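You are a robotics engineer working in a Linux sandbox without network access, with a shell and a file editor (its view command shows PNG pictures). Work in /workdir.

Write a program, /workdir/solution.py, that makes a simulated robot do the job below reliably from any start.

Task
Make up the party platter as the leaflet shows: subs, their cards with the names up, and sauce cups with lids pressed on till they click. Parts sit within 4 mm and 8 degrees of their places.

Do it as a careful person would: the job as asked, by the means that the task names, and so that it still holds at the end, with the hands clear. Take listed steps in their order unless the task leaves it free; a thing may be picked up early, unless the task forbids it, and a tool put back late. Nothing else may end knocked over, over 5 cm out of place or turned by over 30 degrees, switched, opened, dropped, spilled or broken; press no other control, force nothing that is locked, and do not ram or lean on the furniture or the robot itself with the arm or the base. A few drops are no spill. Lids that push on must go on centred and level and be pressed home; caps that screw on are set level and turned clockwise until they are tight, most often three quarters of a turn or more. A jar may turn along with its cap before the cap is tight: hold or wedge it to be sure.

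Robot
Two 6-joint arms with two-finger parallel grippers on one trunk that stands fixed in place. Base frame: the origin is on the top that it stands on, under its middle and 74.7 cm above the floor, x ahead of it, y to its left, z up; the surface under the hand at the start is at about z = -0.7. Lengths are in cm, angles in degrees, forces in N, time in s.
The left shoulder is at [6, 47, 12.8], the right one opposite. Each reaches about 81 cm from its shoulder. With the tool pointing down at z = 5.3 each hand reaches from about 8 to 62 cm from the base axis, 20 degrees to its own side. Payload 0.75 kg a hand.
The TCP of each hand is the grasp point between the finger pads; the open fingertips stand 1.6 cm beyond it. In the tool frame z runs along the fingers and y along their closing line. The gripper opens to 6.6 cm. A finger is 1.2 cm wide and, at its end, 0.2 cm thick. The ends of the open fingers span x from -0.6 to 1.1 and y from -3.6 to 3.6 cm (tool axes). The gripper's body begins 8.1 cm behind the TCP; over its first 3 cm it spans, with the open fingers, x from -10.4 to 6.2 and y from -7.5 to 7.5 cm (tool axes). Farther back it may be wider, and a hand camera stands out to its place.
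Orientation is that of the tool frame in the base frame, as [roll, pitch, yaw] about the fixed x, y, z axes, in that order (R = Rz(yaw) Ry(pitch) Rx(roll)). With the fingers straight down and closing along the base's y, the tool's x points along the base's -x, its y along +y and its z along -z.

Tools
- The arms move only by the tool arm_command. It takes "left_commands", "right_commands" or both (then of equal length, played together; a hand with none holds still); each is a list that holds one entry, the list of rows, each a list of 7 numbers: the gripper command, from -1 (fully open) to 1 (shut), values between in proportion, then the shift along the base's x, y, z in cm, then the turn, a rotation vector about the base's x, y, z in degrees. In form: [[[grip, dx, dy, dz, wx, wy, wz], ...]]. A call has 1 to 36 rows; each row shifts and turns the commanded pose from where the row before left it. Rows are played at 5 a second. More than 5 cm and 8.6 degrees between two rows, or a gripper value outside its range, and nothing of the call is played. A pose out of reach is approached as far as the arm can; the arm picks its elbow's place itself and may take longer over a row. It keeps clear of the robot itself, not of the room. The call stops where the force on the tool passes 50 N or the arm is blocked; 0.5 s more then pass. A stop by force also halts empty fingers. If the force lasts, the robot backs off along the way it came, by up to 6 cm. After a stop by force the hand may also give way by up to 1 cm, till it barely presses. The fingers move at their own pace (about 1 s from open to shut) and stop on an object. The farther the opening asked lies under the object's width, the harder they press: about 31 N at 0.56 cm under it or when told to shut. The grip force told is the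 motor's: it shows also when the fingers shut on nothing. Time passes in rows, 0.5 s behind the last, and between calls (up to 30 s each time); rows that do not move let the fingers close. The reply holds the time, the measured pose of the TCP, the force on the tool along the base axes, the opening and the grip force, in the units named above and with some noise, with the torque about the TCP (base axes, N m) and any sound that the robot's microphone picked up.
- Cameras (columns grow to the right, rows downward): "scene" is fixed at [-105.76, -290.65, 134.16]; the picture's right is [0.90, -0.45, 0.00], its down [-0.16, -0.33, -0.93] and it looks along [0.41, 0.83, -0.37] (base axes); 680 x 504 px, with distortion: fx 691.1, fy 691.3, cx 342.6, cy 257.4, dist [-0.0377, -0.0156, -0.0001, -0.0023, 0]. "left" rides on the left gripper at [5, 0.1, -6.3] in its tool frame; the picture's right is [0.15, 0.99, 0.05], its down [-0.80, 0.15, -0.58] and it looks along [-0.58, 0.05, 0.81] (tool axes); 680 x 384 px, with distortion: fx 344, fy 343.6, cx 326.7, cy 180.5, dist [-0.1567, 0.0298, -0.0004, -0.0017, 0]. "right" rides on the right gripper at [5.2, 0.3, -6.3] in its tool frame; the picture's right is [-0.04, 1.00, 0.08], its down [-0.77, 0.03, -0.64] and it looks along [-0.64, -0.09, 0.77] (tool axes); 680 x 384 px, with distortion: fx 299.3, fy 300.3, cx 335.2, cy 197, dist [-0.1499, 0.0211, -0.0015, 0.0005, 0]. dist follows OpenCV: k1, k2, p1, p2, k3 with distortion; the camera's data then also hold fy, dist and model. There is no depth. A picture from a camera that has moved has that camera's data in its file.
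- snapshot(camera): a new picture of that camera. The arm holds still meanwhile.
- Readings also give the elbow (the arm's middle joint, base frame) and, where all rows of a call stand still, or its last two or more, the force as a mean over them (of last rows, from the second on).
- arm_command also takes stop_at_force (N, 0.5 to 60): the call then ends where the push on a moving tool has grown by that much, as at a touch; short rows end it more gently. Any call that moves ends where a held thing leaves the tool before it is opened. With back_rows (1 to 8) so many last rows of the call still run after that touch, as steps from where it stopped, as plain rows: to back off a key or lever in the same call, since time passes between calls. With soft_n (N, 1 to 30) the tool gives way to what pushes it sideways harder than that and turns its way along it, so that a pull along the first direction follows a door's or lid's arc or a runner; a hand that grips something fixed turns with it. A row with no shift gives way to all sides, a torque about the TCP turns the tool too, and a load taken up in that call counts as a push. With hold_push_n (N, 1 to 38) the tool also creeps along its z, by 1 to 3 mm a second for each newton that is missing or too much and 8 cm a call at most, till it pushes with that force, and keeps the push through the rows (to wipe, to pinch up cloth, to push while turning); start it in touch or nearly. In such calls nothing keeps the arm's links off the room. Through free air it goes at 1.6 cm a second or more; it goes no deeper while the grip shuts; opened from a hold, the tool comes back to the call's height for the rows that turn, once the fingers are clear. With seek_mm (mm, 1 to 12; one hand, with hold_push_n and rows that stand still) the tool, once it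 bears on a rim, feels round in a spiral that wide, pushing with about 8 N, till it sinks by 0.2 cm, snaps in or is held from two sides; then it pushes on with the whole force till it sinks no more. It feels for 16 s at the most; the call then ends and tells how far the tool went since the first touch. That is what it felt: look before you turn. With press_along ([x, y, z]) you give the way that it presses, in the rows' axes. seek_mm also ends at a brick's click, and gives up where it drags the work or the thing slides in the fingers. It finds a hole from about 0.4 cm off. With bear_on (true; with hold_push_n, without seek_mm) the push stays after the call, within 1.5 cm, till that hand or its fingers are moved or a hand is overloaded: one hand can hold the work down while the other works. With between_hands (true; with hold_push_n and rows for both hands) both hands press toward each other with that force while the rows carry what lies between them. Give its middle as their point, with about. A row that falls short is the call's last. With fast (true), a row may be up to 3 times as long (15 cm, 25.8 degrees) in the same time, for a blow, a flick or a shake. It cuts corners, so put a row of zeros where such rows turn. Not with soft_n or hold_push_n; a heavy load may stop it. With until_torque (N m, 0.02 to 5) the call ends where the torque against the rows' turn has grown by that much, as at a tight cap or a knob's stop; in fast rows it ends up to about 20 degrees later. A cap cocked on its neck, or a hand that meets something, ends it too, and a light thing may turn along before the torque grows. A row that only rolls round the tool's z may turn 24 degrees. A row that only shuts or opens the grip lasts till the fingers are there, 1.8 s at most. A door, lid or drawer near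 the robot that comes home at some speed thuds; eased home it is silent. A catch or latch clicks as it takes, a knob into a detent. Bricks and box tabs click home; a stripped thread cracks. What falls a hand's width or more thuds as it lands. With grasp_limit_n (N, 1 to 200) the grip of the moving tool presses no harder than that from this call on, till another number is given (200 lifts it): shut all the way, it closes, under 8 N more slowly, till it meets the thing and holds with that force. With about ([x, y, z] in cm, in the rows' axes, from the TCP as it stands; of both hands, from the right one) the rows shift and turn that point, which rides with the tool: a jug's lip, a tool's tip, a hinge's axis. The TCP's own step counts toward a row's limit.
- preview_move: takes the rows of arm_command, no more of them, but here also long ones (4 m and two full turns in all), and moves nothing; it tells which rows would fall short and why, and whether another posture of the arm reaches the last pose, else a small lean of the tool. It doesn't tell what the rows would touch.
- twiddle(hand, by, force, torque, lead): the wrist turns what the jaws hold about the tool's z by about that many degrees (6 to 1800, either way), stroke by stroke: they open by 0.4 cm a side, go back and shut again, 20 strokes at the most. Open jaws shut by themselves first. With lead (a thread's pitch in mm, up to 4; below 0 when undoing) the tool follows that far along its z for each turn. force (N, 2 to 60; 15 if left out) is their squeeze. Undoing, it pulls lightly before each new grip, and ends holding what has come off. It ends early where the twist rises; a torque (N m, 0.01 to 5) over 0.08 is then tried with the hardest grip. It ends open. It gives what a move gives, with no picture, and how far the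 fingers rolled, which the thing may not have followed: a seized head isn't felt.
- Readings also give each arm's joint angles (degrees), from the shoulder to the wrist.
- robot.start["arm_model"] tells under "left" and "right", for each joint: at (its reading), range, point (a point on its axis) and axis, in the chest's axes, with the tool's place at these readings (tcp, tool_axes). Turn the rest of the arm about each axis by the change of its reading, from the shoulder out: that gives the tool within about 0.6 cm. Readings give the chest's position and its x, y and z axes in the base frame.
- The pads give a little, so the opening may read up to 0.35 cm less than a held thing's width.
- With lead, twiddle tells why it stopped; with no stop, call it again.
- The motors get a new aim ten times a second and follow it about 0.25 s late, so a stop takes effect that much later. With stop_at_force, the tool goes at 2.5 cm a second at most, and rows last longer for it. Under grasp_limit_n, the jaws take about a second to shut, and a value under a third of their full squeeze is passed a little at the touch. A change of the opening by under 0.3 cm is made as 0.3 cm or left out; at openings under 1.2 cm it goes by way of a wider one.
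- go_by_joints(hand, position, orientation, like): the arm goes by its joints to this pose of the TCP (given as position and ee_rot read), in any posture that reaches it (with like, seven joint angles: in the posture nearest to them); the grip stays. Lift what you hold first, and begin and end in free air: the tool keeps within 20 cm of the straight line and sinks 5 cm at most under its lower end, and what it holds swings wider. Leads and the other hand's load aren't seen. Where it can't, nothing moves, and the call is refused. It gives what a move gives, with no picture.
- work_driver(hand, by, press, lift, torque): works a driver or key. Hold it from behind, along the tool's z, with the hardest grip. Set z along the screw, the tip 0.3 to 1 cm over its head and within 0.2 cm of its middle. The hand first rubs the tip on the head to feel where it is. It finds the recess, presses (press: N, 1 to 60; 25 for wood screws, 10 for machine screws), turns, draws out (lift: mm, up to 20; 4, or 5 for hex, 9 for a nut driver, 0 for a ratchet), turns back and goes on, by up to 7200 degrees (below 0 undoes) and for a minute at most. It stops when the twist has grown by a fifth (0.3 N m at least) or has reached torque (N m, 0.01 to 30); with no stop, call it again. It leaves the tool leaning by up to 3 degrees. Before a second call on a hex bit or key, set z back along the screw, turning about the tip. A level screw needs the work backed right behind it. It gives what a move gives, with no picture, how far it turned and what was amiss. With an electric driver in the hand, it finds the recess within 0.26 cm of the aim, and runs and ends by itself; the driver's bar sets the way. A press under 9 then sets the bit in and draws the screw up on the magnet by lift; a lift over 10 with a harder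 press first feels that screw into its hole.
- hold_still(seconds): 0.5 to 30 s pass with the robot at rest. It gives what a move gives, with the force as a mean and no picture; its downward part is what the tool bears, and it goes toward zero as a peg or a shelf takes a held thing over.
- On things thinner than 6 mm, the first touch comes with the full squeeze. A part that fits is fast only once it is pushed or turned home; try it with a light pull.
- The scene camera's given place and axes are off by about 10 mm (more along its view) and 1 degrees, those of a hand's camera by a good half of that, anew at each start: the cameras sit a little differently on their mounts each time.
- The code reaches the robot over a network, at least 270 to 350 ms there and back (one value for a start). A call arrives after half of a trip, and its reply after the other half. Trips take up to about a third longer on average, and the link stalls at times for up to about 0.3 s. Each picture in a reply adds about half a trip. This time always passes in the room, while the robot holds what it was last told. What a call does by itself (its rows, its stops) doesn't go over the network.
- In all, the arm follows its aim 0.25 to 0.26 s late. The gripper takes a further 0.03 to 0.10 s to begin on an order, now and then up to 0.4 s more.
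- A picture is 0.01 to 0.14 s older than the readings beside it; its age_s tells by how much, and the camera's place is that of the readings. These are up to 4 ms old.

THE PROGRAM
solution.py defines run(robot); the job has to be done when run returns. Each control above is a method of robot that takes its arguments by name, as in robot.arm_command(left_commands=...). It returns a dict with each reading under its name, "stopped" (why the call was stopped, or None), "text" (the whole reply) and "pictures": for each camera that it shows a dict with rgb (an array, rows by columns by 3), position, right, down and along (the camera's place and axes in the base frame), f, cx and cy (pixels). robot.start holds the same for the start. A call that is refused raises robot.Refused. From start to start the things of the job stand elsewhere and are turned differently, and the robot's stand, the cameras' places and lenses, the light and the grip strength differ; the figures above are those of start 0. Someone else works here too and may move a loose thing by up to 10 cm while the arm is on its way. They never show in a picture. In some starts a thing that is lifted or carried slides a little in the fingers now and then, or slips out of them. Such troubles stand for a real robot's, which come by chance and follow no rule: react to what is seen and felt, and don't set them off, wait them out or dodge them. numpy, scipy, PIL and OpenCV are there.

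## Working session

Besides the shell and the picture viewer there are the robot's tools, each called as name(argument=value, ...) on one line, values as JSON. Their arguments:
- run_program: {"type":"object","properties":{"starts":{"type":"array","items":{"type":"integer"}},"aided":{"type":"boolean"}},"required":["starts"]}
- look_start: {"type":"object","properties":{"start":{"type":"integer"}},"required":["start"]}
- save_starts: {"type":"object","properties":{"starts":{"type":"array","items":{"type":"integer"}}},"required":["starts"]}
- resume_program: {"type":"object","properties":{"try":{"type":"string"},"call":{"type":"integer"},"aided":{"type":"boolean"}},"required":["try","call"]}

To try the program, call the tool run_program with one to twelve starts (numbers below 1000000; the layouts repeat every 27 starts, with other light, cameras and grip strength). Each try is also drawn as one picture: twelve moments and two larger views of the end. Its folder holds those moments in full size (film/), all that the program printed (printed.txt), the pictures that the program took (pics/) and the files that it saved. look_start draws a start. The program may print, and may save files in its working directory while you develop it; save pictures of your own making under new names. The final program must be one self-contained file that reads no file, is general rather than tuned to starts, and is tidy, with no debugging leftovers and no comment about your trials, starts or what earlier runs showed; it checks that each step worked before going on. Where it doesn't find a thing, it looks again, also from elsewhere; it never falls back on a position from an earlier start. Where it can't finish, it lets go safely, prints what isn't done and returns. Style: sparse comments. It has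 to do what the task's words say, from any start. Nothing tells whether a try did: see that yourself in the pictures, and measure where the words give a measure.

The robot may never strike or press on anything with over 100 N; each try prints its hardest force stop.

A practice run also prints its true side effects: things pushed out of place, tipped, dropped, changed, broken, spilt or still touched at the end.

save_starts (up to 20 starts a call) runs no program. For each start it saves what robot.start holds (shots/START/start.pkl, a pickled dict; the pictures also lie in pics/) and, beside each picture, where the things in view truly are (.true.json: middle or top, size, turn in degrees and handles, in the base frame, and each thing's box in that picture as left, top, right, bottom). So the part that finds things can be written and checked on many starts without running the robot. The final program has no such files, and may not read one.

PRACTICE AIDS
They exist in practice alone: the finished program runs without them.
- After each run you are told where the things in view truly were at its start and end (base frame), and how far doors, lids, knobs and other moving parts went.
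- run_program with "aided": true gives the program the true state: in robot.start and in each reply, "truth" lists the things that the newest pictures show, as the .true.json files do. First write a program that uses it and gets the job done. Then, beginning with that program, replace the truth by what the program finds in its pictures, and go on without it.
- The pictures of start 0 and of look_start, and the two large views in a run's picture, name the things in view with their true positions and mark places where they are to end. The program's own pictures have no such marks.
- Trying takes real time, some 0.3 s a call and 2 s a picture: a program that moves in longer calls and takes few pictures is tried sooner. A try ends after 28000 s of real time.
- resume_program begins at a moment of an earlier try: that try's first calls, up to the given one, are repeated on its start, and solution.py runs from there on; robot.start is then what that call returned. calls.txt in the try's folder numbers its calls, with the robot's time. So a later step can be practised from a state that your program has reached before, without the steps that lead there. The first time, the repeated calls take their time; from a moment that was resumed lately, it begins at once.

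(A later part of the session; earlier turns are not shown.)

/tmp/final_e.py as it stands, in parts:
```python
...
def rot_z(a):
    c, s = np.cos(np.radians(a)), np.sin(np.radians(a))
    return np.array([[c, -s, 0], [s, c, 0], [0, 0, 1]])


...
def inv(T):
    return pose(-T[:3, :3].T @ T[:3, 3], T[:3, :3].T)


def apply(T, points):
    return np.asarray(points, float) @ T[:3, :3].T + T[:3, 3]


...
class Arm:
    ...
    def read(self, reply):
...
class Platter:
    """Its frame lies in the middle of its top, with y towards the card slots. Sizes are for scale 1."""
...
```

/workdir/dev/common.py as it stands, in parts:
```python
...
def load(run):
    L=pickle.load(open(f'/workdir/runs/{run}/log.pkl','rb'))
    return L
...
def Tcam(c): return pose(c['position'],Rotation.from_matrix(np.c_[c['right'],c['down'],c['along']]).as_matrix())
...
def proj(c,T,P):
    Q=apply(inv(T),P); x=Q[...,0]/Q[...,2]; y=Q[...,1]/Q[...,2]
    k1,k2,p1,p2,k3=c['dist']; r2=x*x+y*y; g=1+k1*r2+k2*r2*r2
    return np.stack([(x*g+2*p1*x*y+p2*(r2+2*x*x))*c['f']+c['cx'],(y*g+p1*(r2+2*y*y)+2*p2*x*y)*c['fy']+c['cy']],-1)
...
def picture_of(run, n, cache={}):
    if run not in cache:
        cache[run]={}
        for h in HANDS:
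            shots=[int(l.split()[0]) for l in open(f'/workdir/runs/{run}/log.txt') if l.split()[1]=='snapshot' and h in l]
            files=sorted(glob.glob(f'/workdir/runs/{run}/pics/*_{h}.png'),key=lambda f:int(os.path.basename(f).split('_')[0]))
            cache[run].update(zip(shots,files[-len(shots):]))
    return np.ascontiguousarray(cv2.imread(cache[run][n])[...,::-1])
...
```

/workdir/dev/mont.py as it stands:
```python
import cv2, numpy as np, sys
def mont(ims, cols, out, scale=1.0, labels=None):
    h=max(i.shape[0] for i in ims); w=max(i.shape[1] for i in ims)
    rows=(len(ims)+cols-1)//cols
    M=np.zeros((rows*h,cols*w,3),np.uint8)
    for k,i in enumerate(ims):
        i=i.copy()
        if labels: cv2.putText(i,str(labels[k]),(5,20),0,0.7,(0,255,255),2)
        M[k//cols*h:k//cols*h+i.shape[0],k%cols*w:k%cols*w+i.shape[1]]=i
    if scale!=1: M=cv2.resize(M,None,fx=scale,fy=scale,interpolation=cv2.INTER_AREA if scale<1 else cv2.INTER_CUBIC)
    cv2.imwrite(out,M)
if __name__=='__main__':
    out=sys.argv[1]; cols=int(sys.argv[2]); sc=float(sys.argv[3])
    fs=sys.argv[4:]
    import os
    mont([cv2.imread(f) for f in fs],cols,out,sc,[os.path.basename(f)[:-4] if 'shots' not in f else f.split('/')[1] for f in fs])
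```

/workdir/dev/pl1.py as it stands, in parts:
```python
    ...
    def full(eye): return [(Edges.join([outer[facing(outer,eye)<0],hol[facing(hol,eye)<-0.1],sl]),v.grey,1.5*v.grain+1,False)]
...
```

```bash
cd /workdir/dev && cat > meas2.py <<'E'
from common import *
from scipy.optimize import least_squares
D={264:"39.5 -4.9 -85 44.7 6.3 37.2 5.7 50.1 6.5 45.6 -4.4 38.2 -5.1 50.9 -4.1 38.9 -15.7 46.6 -14.9 51.7 -14.5 29.3 6.1 30.1 -1.5 30.7 -9.7 31.3 -17.8",
265:"42.2 10.7 -97 42.1 19.9 48.5 19.2 53.1 18.6 47.8 10.1 41.1 11.0 52.2 9.5 40.0 1.8 46.4 1.0 51.0 0.5 35.7 21.8 34.9 15.2 33.9 8.3 33.2 1.4",
266:"38.4 -19.5 -90 37.4 -9.2 44.4 -9.2 49.4 -9.3 37.2 -19.6 44.5 -19.6 49.6 -19.5 37.2 -29.8 44.5 -30.0 49.8 -29.8 29.3 -7.9 29.5 -15.5 29.5 -23.4 29.5 -31.3",
267:"40.5 -1.2 -98 40.6 8.9 47.6 7.9 52.5 7.2 46.3 -1.9 39.5 -0.9 51.2 -2.7 45.0 -11.9 38.0 -11.0 50.2 -12.6 33.3 11.0 32.5 3.6 31.4 -4.0 30.5 -11.2",
268:"41.1 -10.0 -83 38.8 -0.4 45.9 0.5 50.3 1.0 40.0 -10.0 46.8 -9.3 51.7 -8.8 48.1 -19.1 41.3 -20.0 52.8 -18.5 31.5 0.1 32.3 -7.3 33.3 -14.6 34.0 -22.1",
269:"36.1 -13.5 -96 43.1 -3.8 35.9 -3.2 48.2 -4.5 34.9 -13.5 42.1 -14.1 47.1 -14.6 41.1 -24.3 33.8 -23.7 46.1 -24.8 28.4 -1.3 27.5 -9.0 26.7 -16.6 26.0 -24.3",
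270:"35.4 -4.3 -88 41.2 6.2 33.8 6.1 46.2 6.4 41.4 -4.2 34.1 -4.2 46.4 -3.9 34.5 -14.7 41.9 -14.3 46.7 -14.1 26.2 7.1 26.4 -0.9 26.5 -8.4 26.8 -16.4",
271:"34.7 16.3 -79 31.5 26.3 38.8 27.8 43.4 28.8 33.5 16.1 40.8 17.5 45.8 18.6 42.9 7.2 35.6 5.8 47.9 8.3 23.5 26.1 25.1 18.6 26.6 10.6 28.1 2.8",
272:"35.2 -11.1 -92 41.7 -1.2 34.4 -1.0 46.4 -1.4 41.1 -11.5 34.0 -11.1 45.9 -11.5 40.7 -21.6 33.6 -21.3 46.1 -21.7 26.6 0.8 26.6 -6.8 26.2 -14.5 25.8 -22.1",
273:"31.0 7.7 2 20.6 6.2 20.3 13.6 20.2 19.1 31.1 6.5 30.8 14.0 30.8 18.8 41.6 6.7 41.3 14.3 41.3 19.7 19.5 -1.7 27.3 -1.6 35.4 -1.3 43.1 -1.1",
274:"40.7 -1.0 92 34.9 -11.7 42.4 -11.3 29.5 -11.8 34.6 -1.3 42.0 -1.0 29.4 -1.4 34.3 9.2 41.6 9.4 28.9 8.9 50.1 -12.3 49.6 3.4 49.5 11.0 49.8 -4.5",
275:"32.4 -5.0 -97 39.5 4.5 32.4 5.4 44.6 3.8 31.3 -4.8 38.4 -5.8 43.4 -6.3 37.0 -16.0 29.9 -15.1 42.0 -16.6 23.9 -0.1 22.9 -7.7 22.1 -15.6"}
N=np.array([p for k in range(3) for p in [*Platter.POCKETS[k],Platter.SLOTS[k]]]+list(Platter.WELLS))[:,:2]
for s,d in D.items():
    v=np.array(d.split(),float); P=v[3:].reshape(-1,2)
    def res(x):
        Q=(P-v[:2])@rot_z(v[2]+x[0])[:2,:2]; k=np.linalg.norm(Q[:,None]-N*x[1],axis=2).argmin(1); return (Q-N[k]*x[1]).ravel()
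    x=least_squares(res,[0,.95],bounds=([-.5,.8],[.5,1.1])).x; e=np.linalg.norm(res(x).reshape(-1,2),axis=1)*10
    print(s,x.round(3),'subs %.1f cards %.1f cups %.1f'%(e[[0,1,3,4,6,7]].max(),e[[2,5,8]].max(),e[9:].max()))
E
python3 meas2.py; cd /workdir; ls runs/063_start264/film | tail -4; python3 - <<'E'
import cv2,glob,numpy as np
ims=[]
for s in range(264,276):
    fs=sorted(glob.glob(f'/workdir/runs/063_start{s}/film/*.*g'))
    print(s,[f.split('/')[-1] for f in fs[-3:]],cv2.imread(fs[-1]).shape) if s==264 else 0
E
```

```text
264 [-0.26  1.03] subs 2.2 cards 1.5 cups 2.1
265 [0.19 0.88] subs 2.5 cards 2.0 cups 2.0
266 [0.12 1.  ] subs 2.9 cards 2.1 cups 1.4
267 [0.5  0.97] subs 2.6 cards 3.1 cups 2.0
268 [-0.21  0.95] subs 2.6 cards 1.8 cups 2.2
269 [0.45 0.99] subs 1.3 cards 1.5 cups 2.5
270 [-0.11  1.  ] subs 1.6 cards 2.0 cups 1.9
271 [0.46 1.01] subs 1.3 cards 3.2 cups 2.4
272 [-0.29  0.98] subs 1.9 cards 3.1 cups 2.6
273 [-0.39  1.02] subs 1.3 cards 3.2 cups 1.9
274 [0.01 1.01] subs 1.2 cards 3.0 cups 2.1
275 [-0.05  1.  ] subs 1.9 cards 1.8 cups 1.9
08_901s.png
09_1056s.png
10_1304s.png
11_1513s.png
264 ['09_1056s.png', '10_1304s.png', '11_1513s.png'] (400, 640, 3)
```

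```bash
cd /workdir && python3 - <<'E'
import cv2,glob,numpy as np
ims=[]
for s in range(264,276):
    im=cv2.imread(sorted(glob.glob(f'/workdir/runs/063_start{s}/film/*.png'))[-1])[10:270,160:480]
    im=cv2.resize(im,None,fx=1.55,fy=1.55,interpolation=cv2.INTER_CUBIC); cv2.putText(im,str(s),(5,22),0,0.8,(0,255,255),2); ims.append(im)
cv2.imwrite('/tmp/m.png',np.vstack([np.hstack(ims[k:k+4]) for k in (0,4,8)]))
E
```

```text
(no output)
```

View /tmp/m.png

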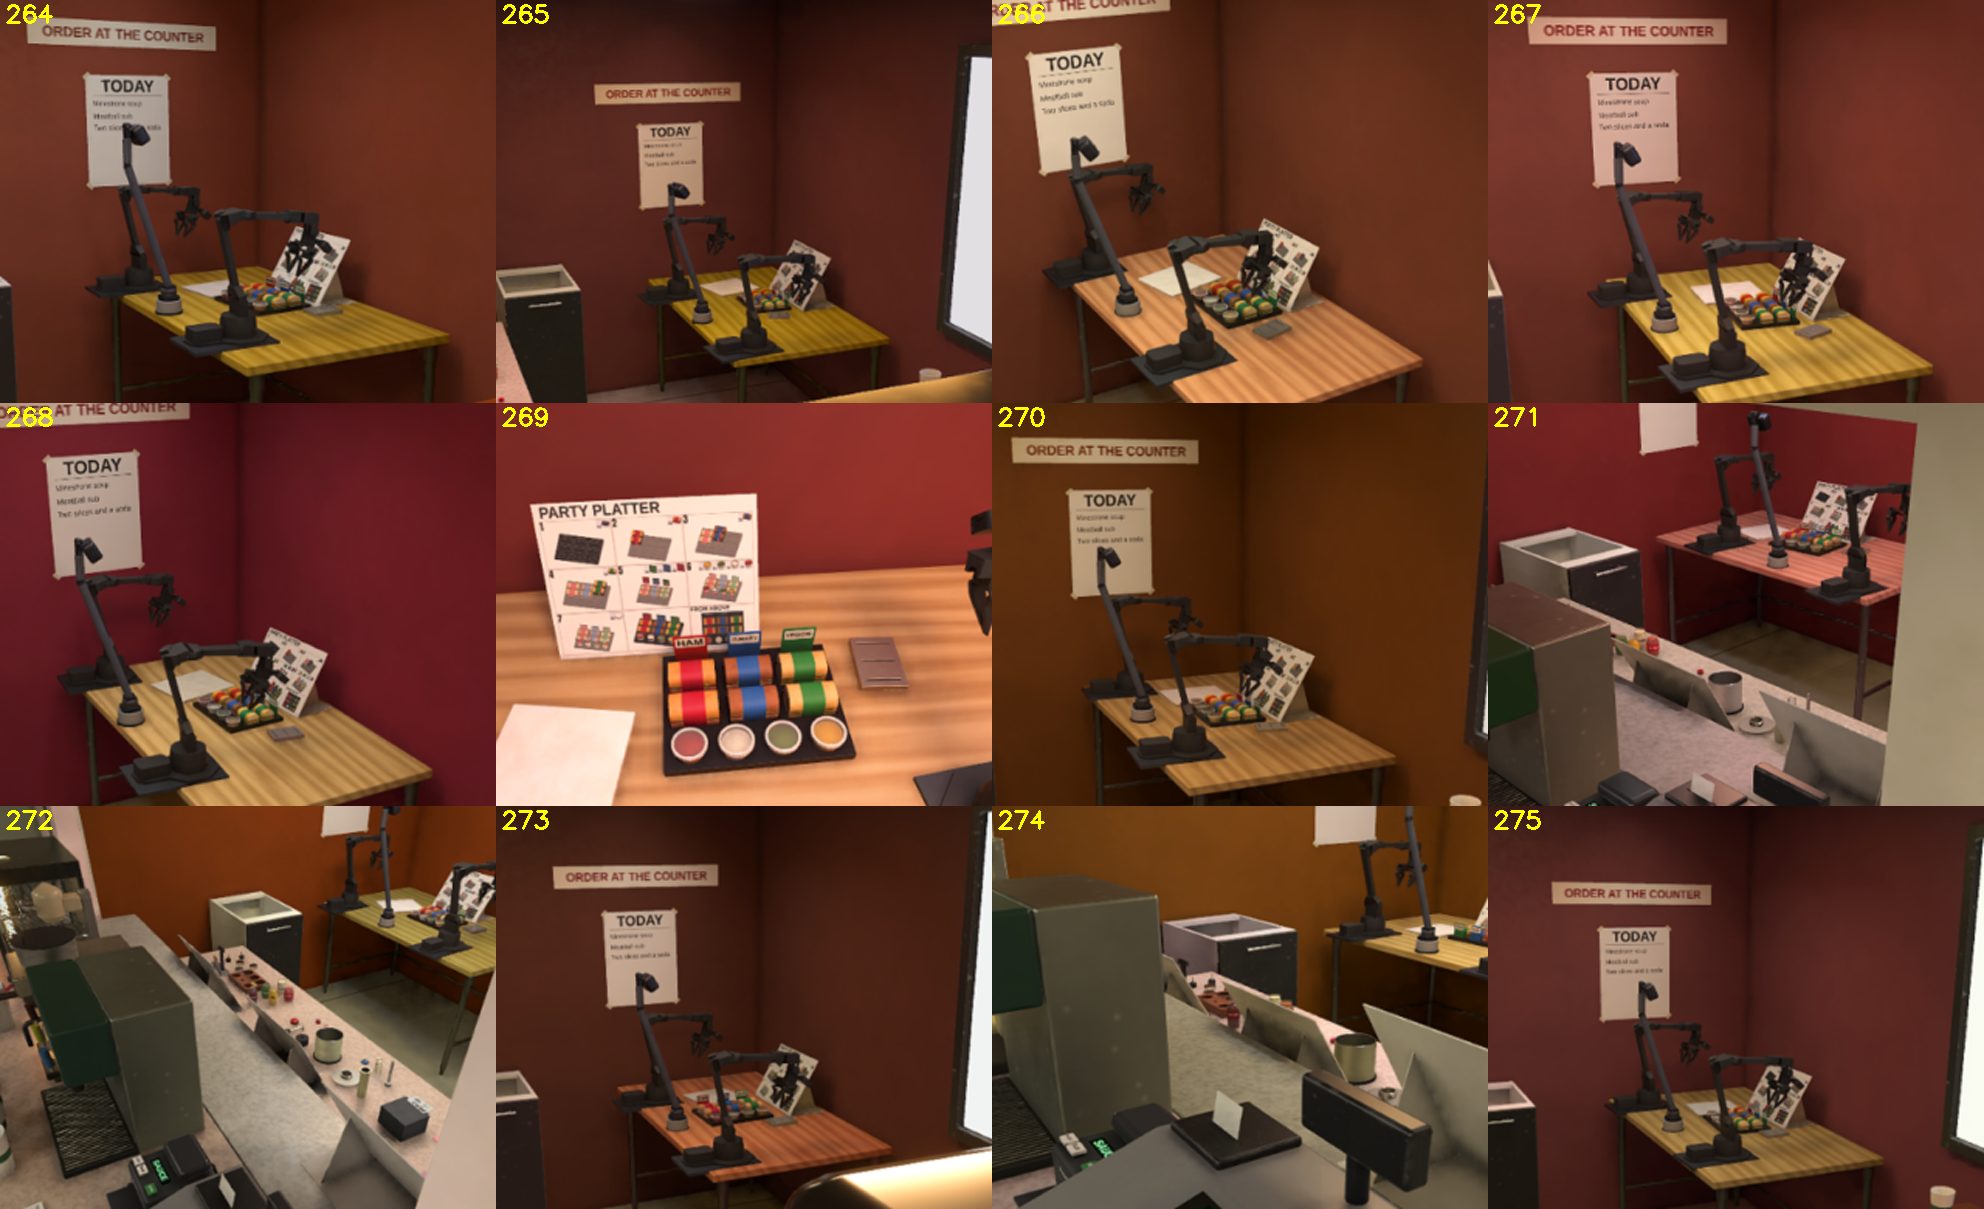

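```bash
cd /workdir/dev && cat > lids.py <<'E'
from common import *
exec(open('meas2.py').read().split('N=np.array')[0])
rows=[]
for s,d in D.items():
    v=np.array(d.split(),float); P=v[3:].reshape(-1,2)[9:]
    if s==275: P=np.r_[[2*P[0]-P[1]],P]
    if s==274: P=P[[0,3,1,2]]
    z={264:3.4,265:2.8,266:3.8,267:3.5,268:3.2,269:3.3,270:3.3,271:3.9,272:3.4,273:4,274:3.2,275:3.7}[s]
    calls=[l.split() for l in open(f'/workdir/runs/063_start{s}/calls.txt') if l[0].isdigit()]
    n=0; run=0
    for c in calls[::-1]:
        if c[3]=='snapshot': n+=1; run=0
        else:
            run+=1
            if run>9: break
    fs=sorted(glob.glob(f'/workdir/runs/063_start{s}/pics/*t.png'),key=lambda f:int(os.path.basename(f).split('_')[0]))[-n:]
    tiles=[]
    for p in P:
        best=None
        for f in fs:
            c=json.load(open(f[:-3]+'json')); T=Tcam(c); Q=apply(inv(T),np.r_[p,z])
            if Q[2]<3 or np.hypot(*Q[:2])/Q[2]>1.2: continue
            u=proj(c,T,np.r_[p,z]); r=c['f']*4.6/Q[2]; im=cv2.imread(f)
            if not(0<u[0]<680 and 0<u[1]<384): continue
            free=u[1]<135 or abs(u[0]-335)<85+(u[1]-135)*.3
            sc=free*100+min(u[0],680-u[0],u[1],384-u[1],r*.6)/r*100+r/20
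            if best is None or sc>best[0]: best=(sc,cv2.resize(cv2.getRectSubPix(im,(int(2*r),int(2*r)),tuple(u)),(150,150),interpolation=cv2.INTER_CUBIC))
        tiles.append(best[1] if best else np.zeros((150,150,3),np.uint8))
    im=np.hstack(tiles+[np.full((150,12,3),255,np.uint8)]); cv2.putText(im,str(s),(3,16),0,.55,(0,255,255),2); rows.append(im)
cv2.imwrite('/tmp/m.png',np.vstack([np.hstack(rows[k:k+3]) for k in (0,3,6,9)]))
E
python3 lids.py
```

```text
(no output)
```

View /tmp/m.png

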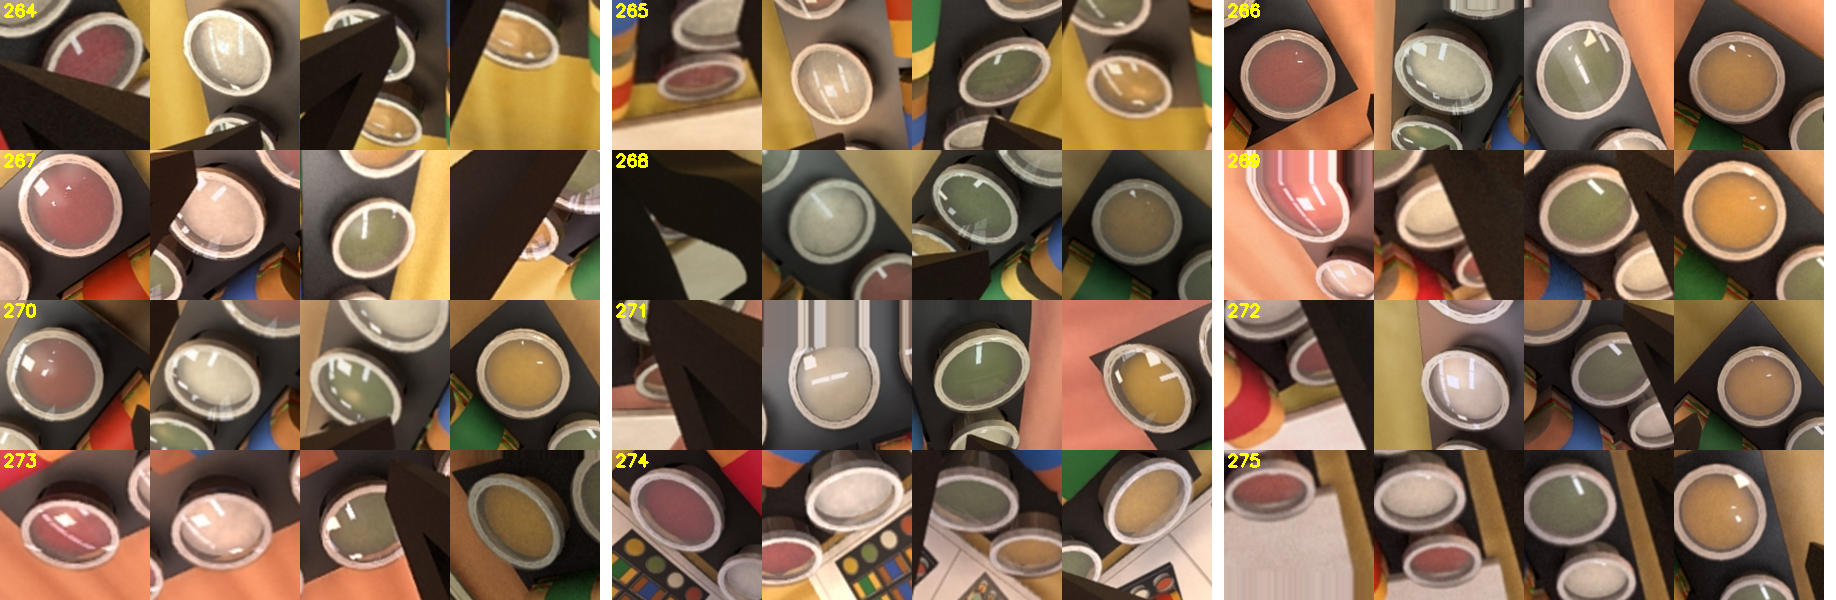

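```bash
cd /workdir && for s in 264 267 271 275; do echo $s; grep -n -v "s arm_command$\|s snapshot$" runs/063_start$s/calls.txt | cut -c1-160 | head -6; done; cmp solution.py /tmp/final_e.py && echo same; grep -n "#" solution.py | cut -c1-140; python3 -m pyflakes solution.py 2>&1 | head
```

```text
264
267
271
275
same
15:# ---------------------------------------------------------------- geometry
158:# ---------------------------------------------------------------- pictures and edges
417:# ---------------------------------------------------------------- arms
421:# Cross-sections of a finger: z, least and greatest x, and inner and outer face beyond half the opening.
466:    # Spread of the joint offsets, the base's shift and tilt, and the camera's shift and turn.
469:    # Each joint rests off its command by its drag, its drag and its sag under load, and a local bias.
730:# ---------------------------------------------------------------- platter and calibration
904:# ---------------------------------------------------------------- the parts
906:# Typical chromas: red less green and green less blue, over the brightest of the three.
995:    # Extra cost of each grasp for taking the part, and for seating it.
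1210:    # Two hands fit on a card only where they lean well apart.
1256:            # Seen edge on: both sides of the near edges, and the far end of the top.
1343:    # Its foot, the top of its sauce and its rim.
1399:    # Turns the lid over, its skirt staying where it was.
1502:# ---------------------------------------------------------------- planning
1537:    # How much higher a way runs than it must, and how much nearer to the shoulder.
1611:            # Let go on the edge of its foot, leaning no more than this, it rights itself.
1683:        # Either hand has to be able to rise past the other.
1702:# ---------------------------------------------------------------- getting to know the table
1939:# ---------------------------------------------------------------- handling
1986:            # Fingers that press outwards would take along what stops them.
2183:            # The fingertips have gone into its hollow side.
2190:# ---------------------------------------------------------------- the job
python3.13: No module named pyflakes
```

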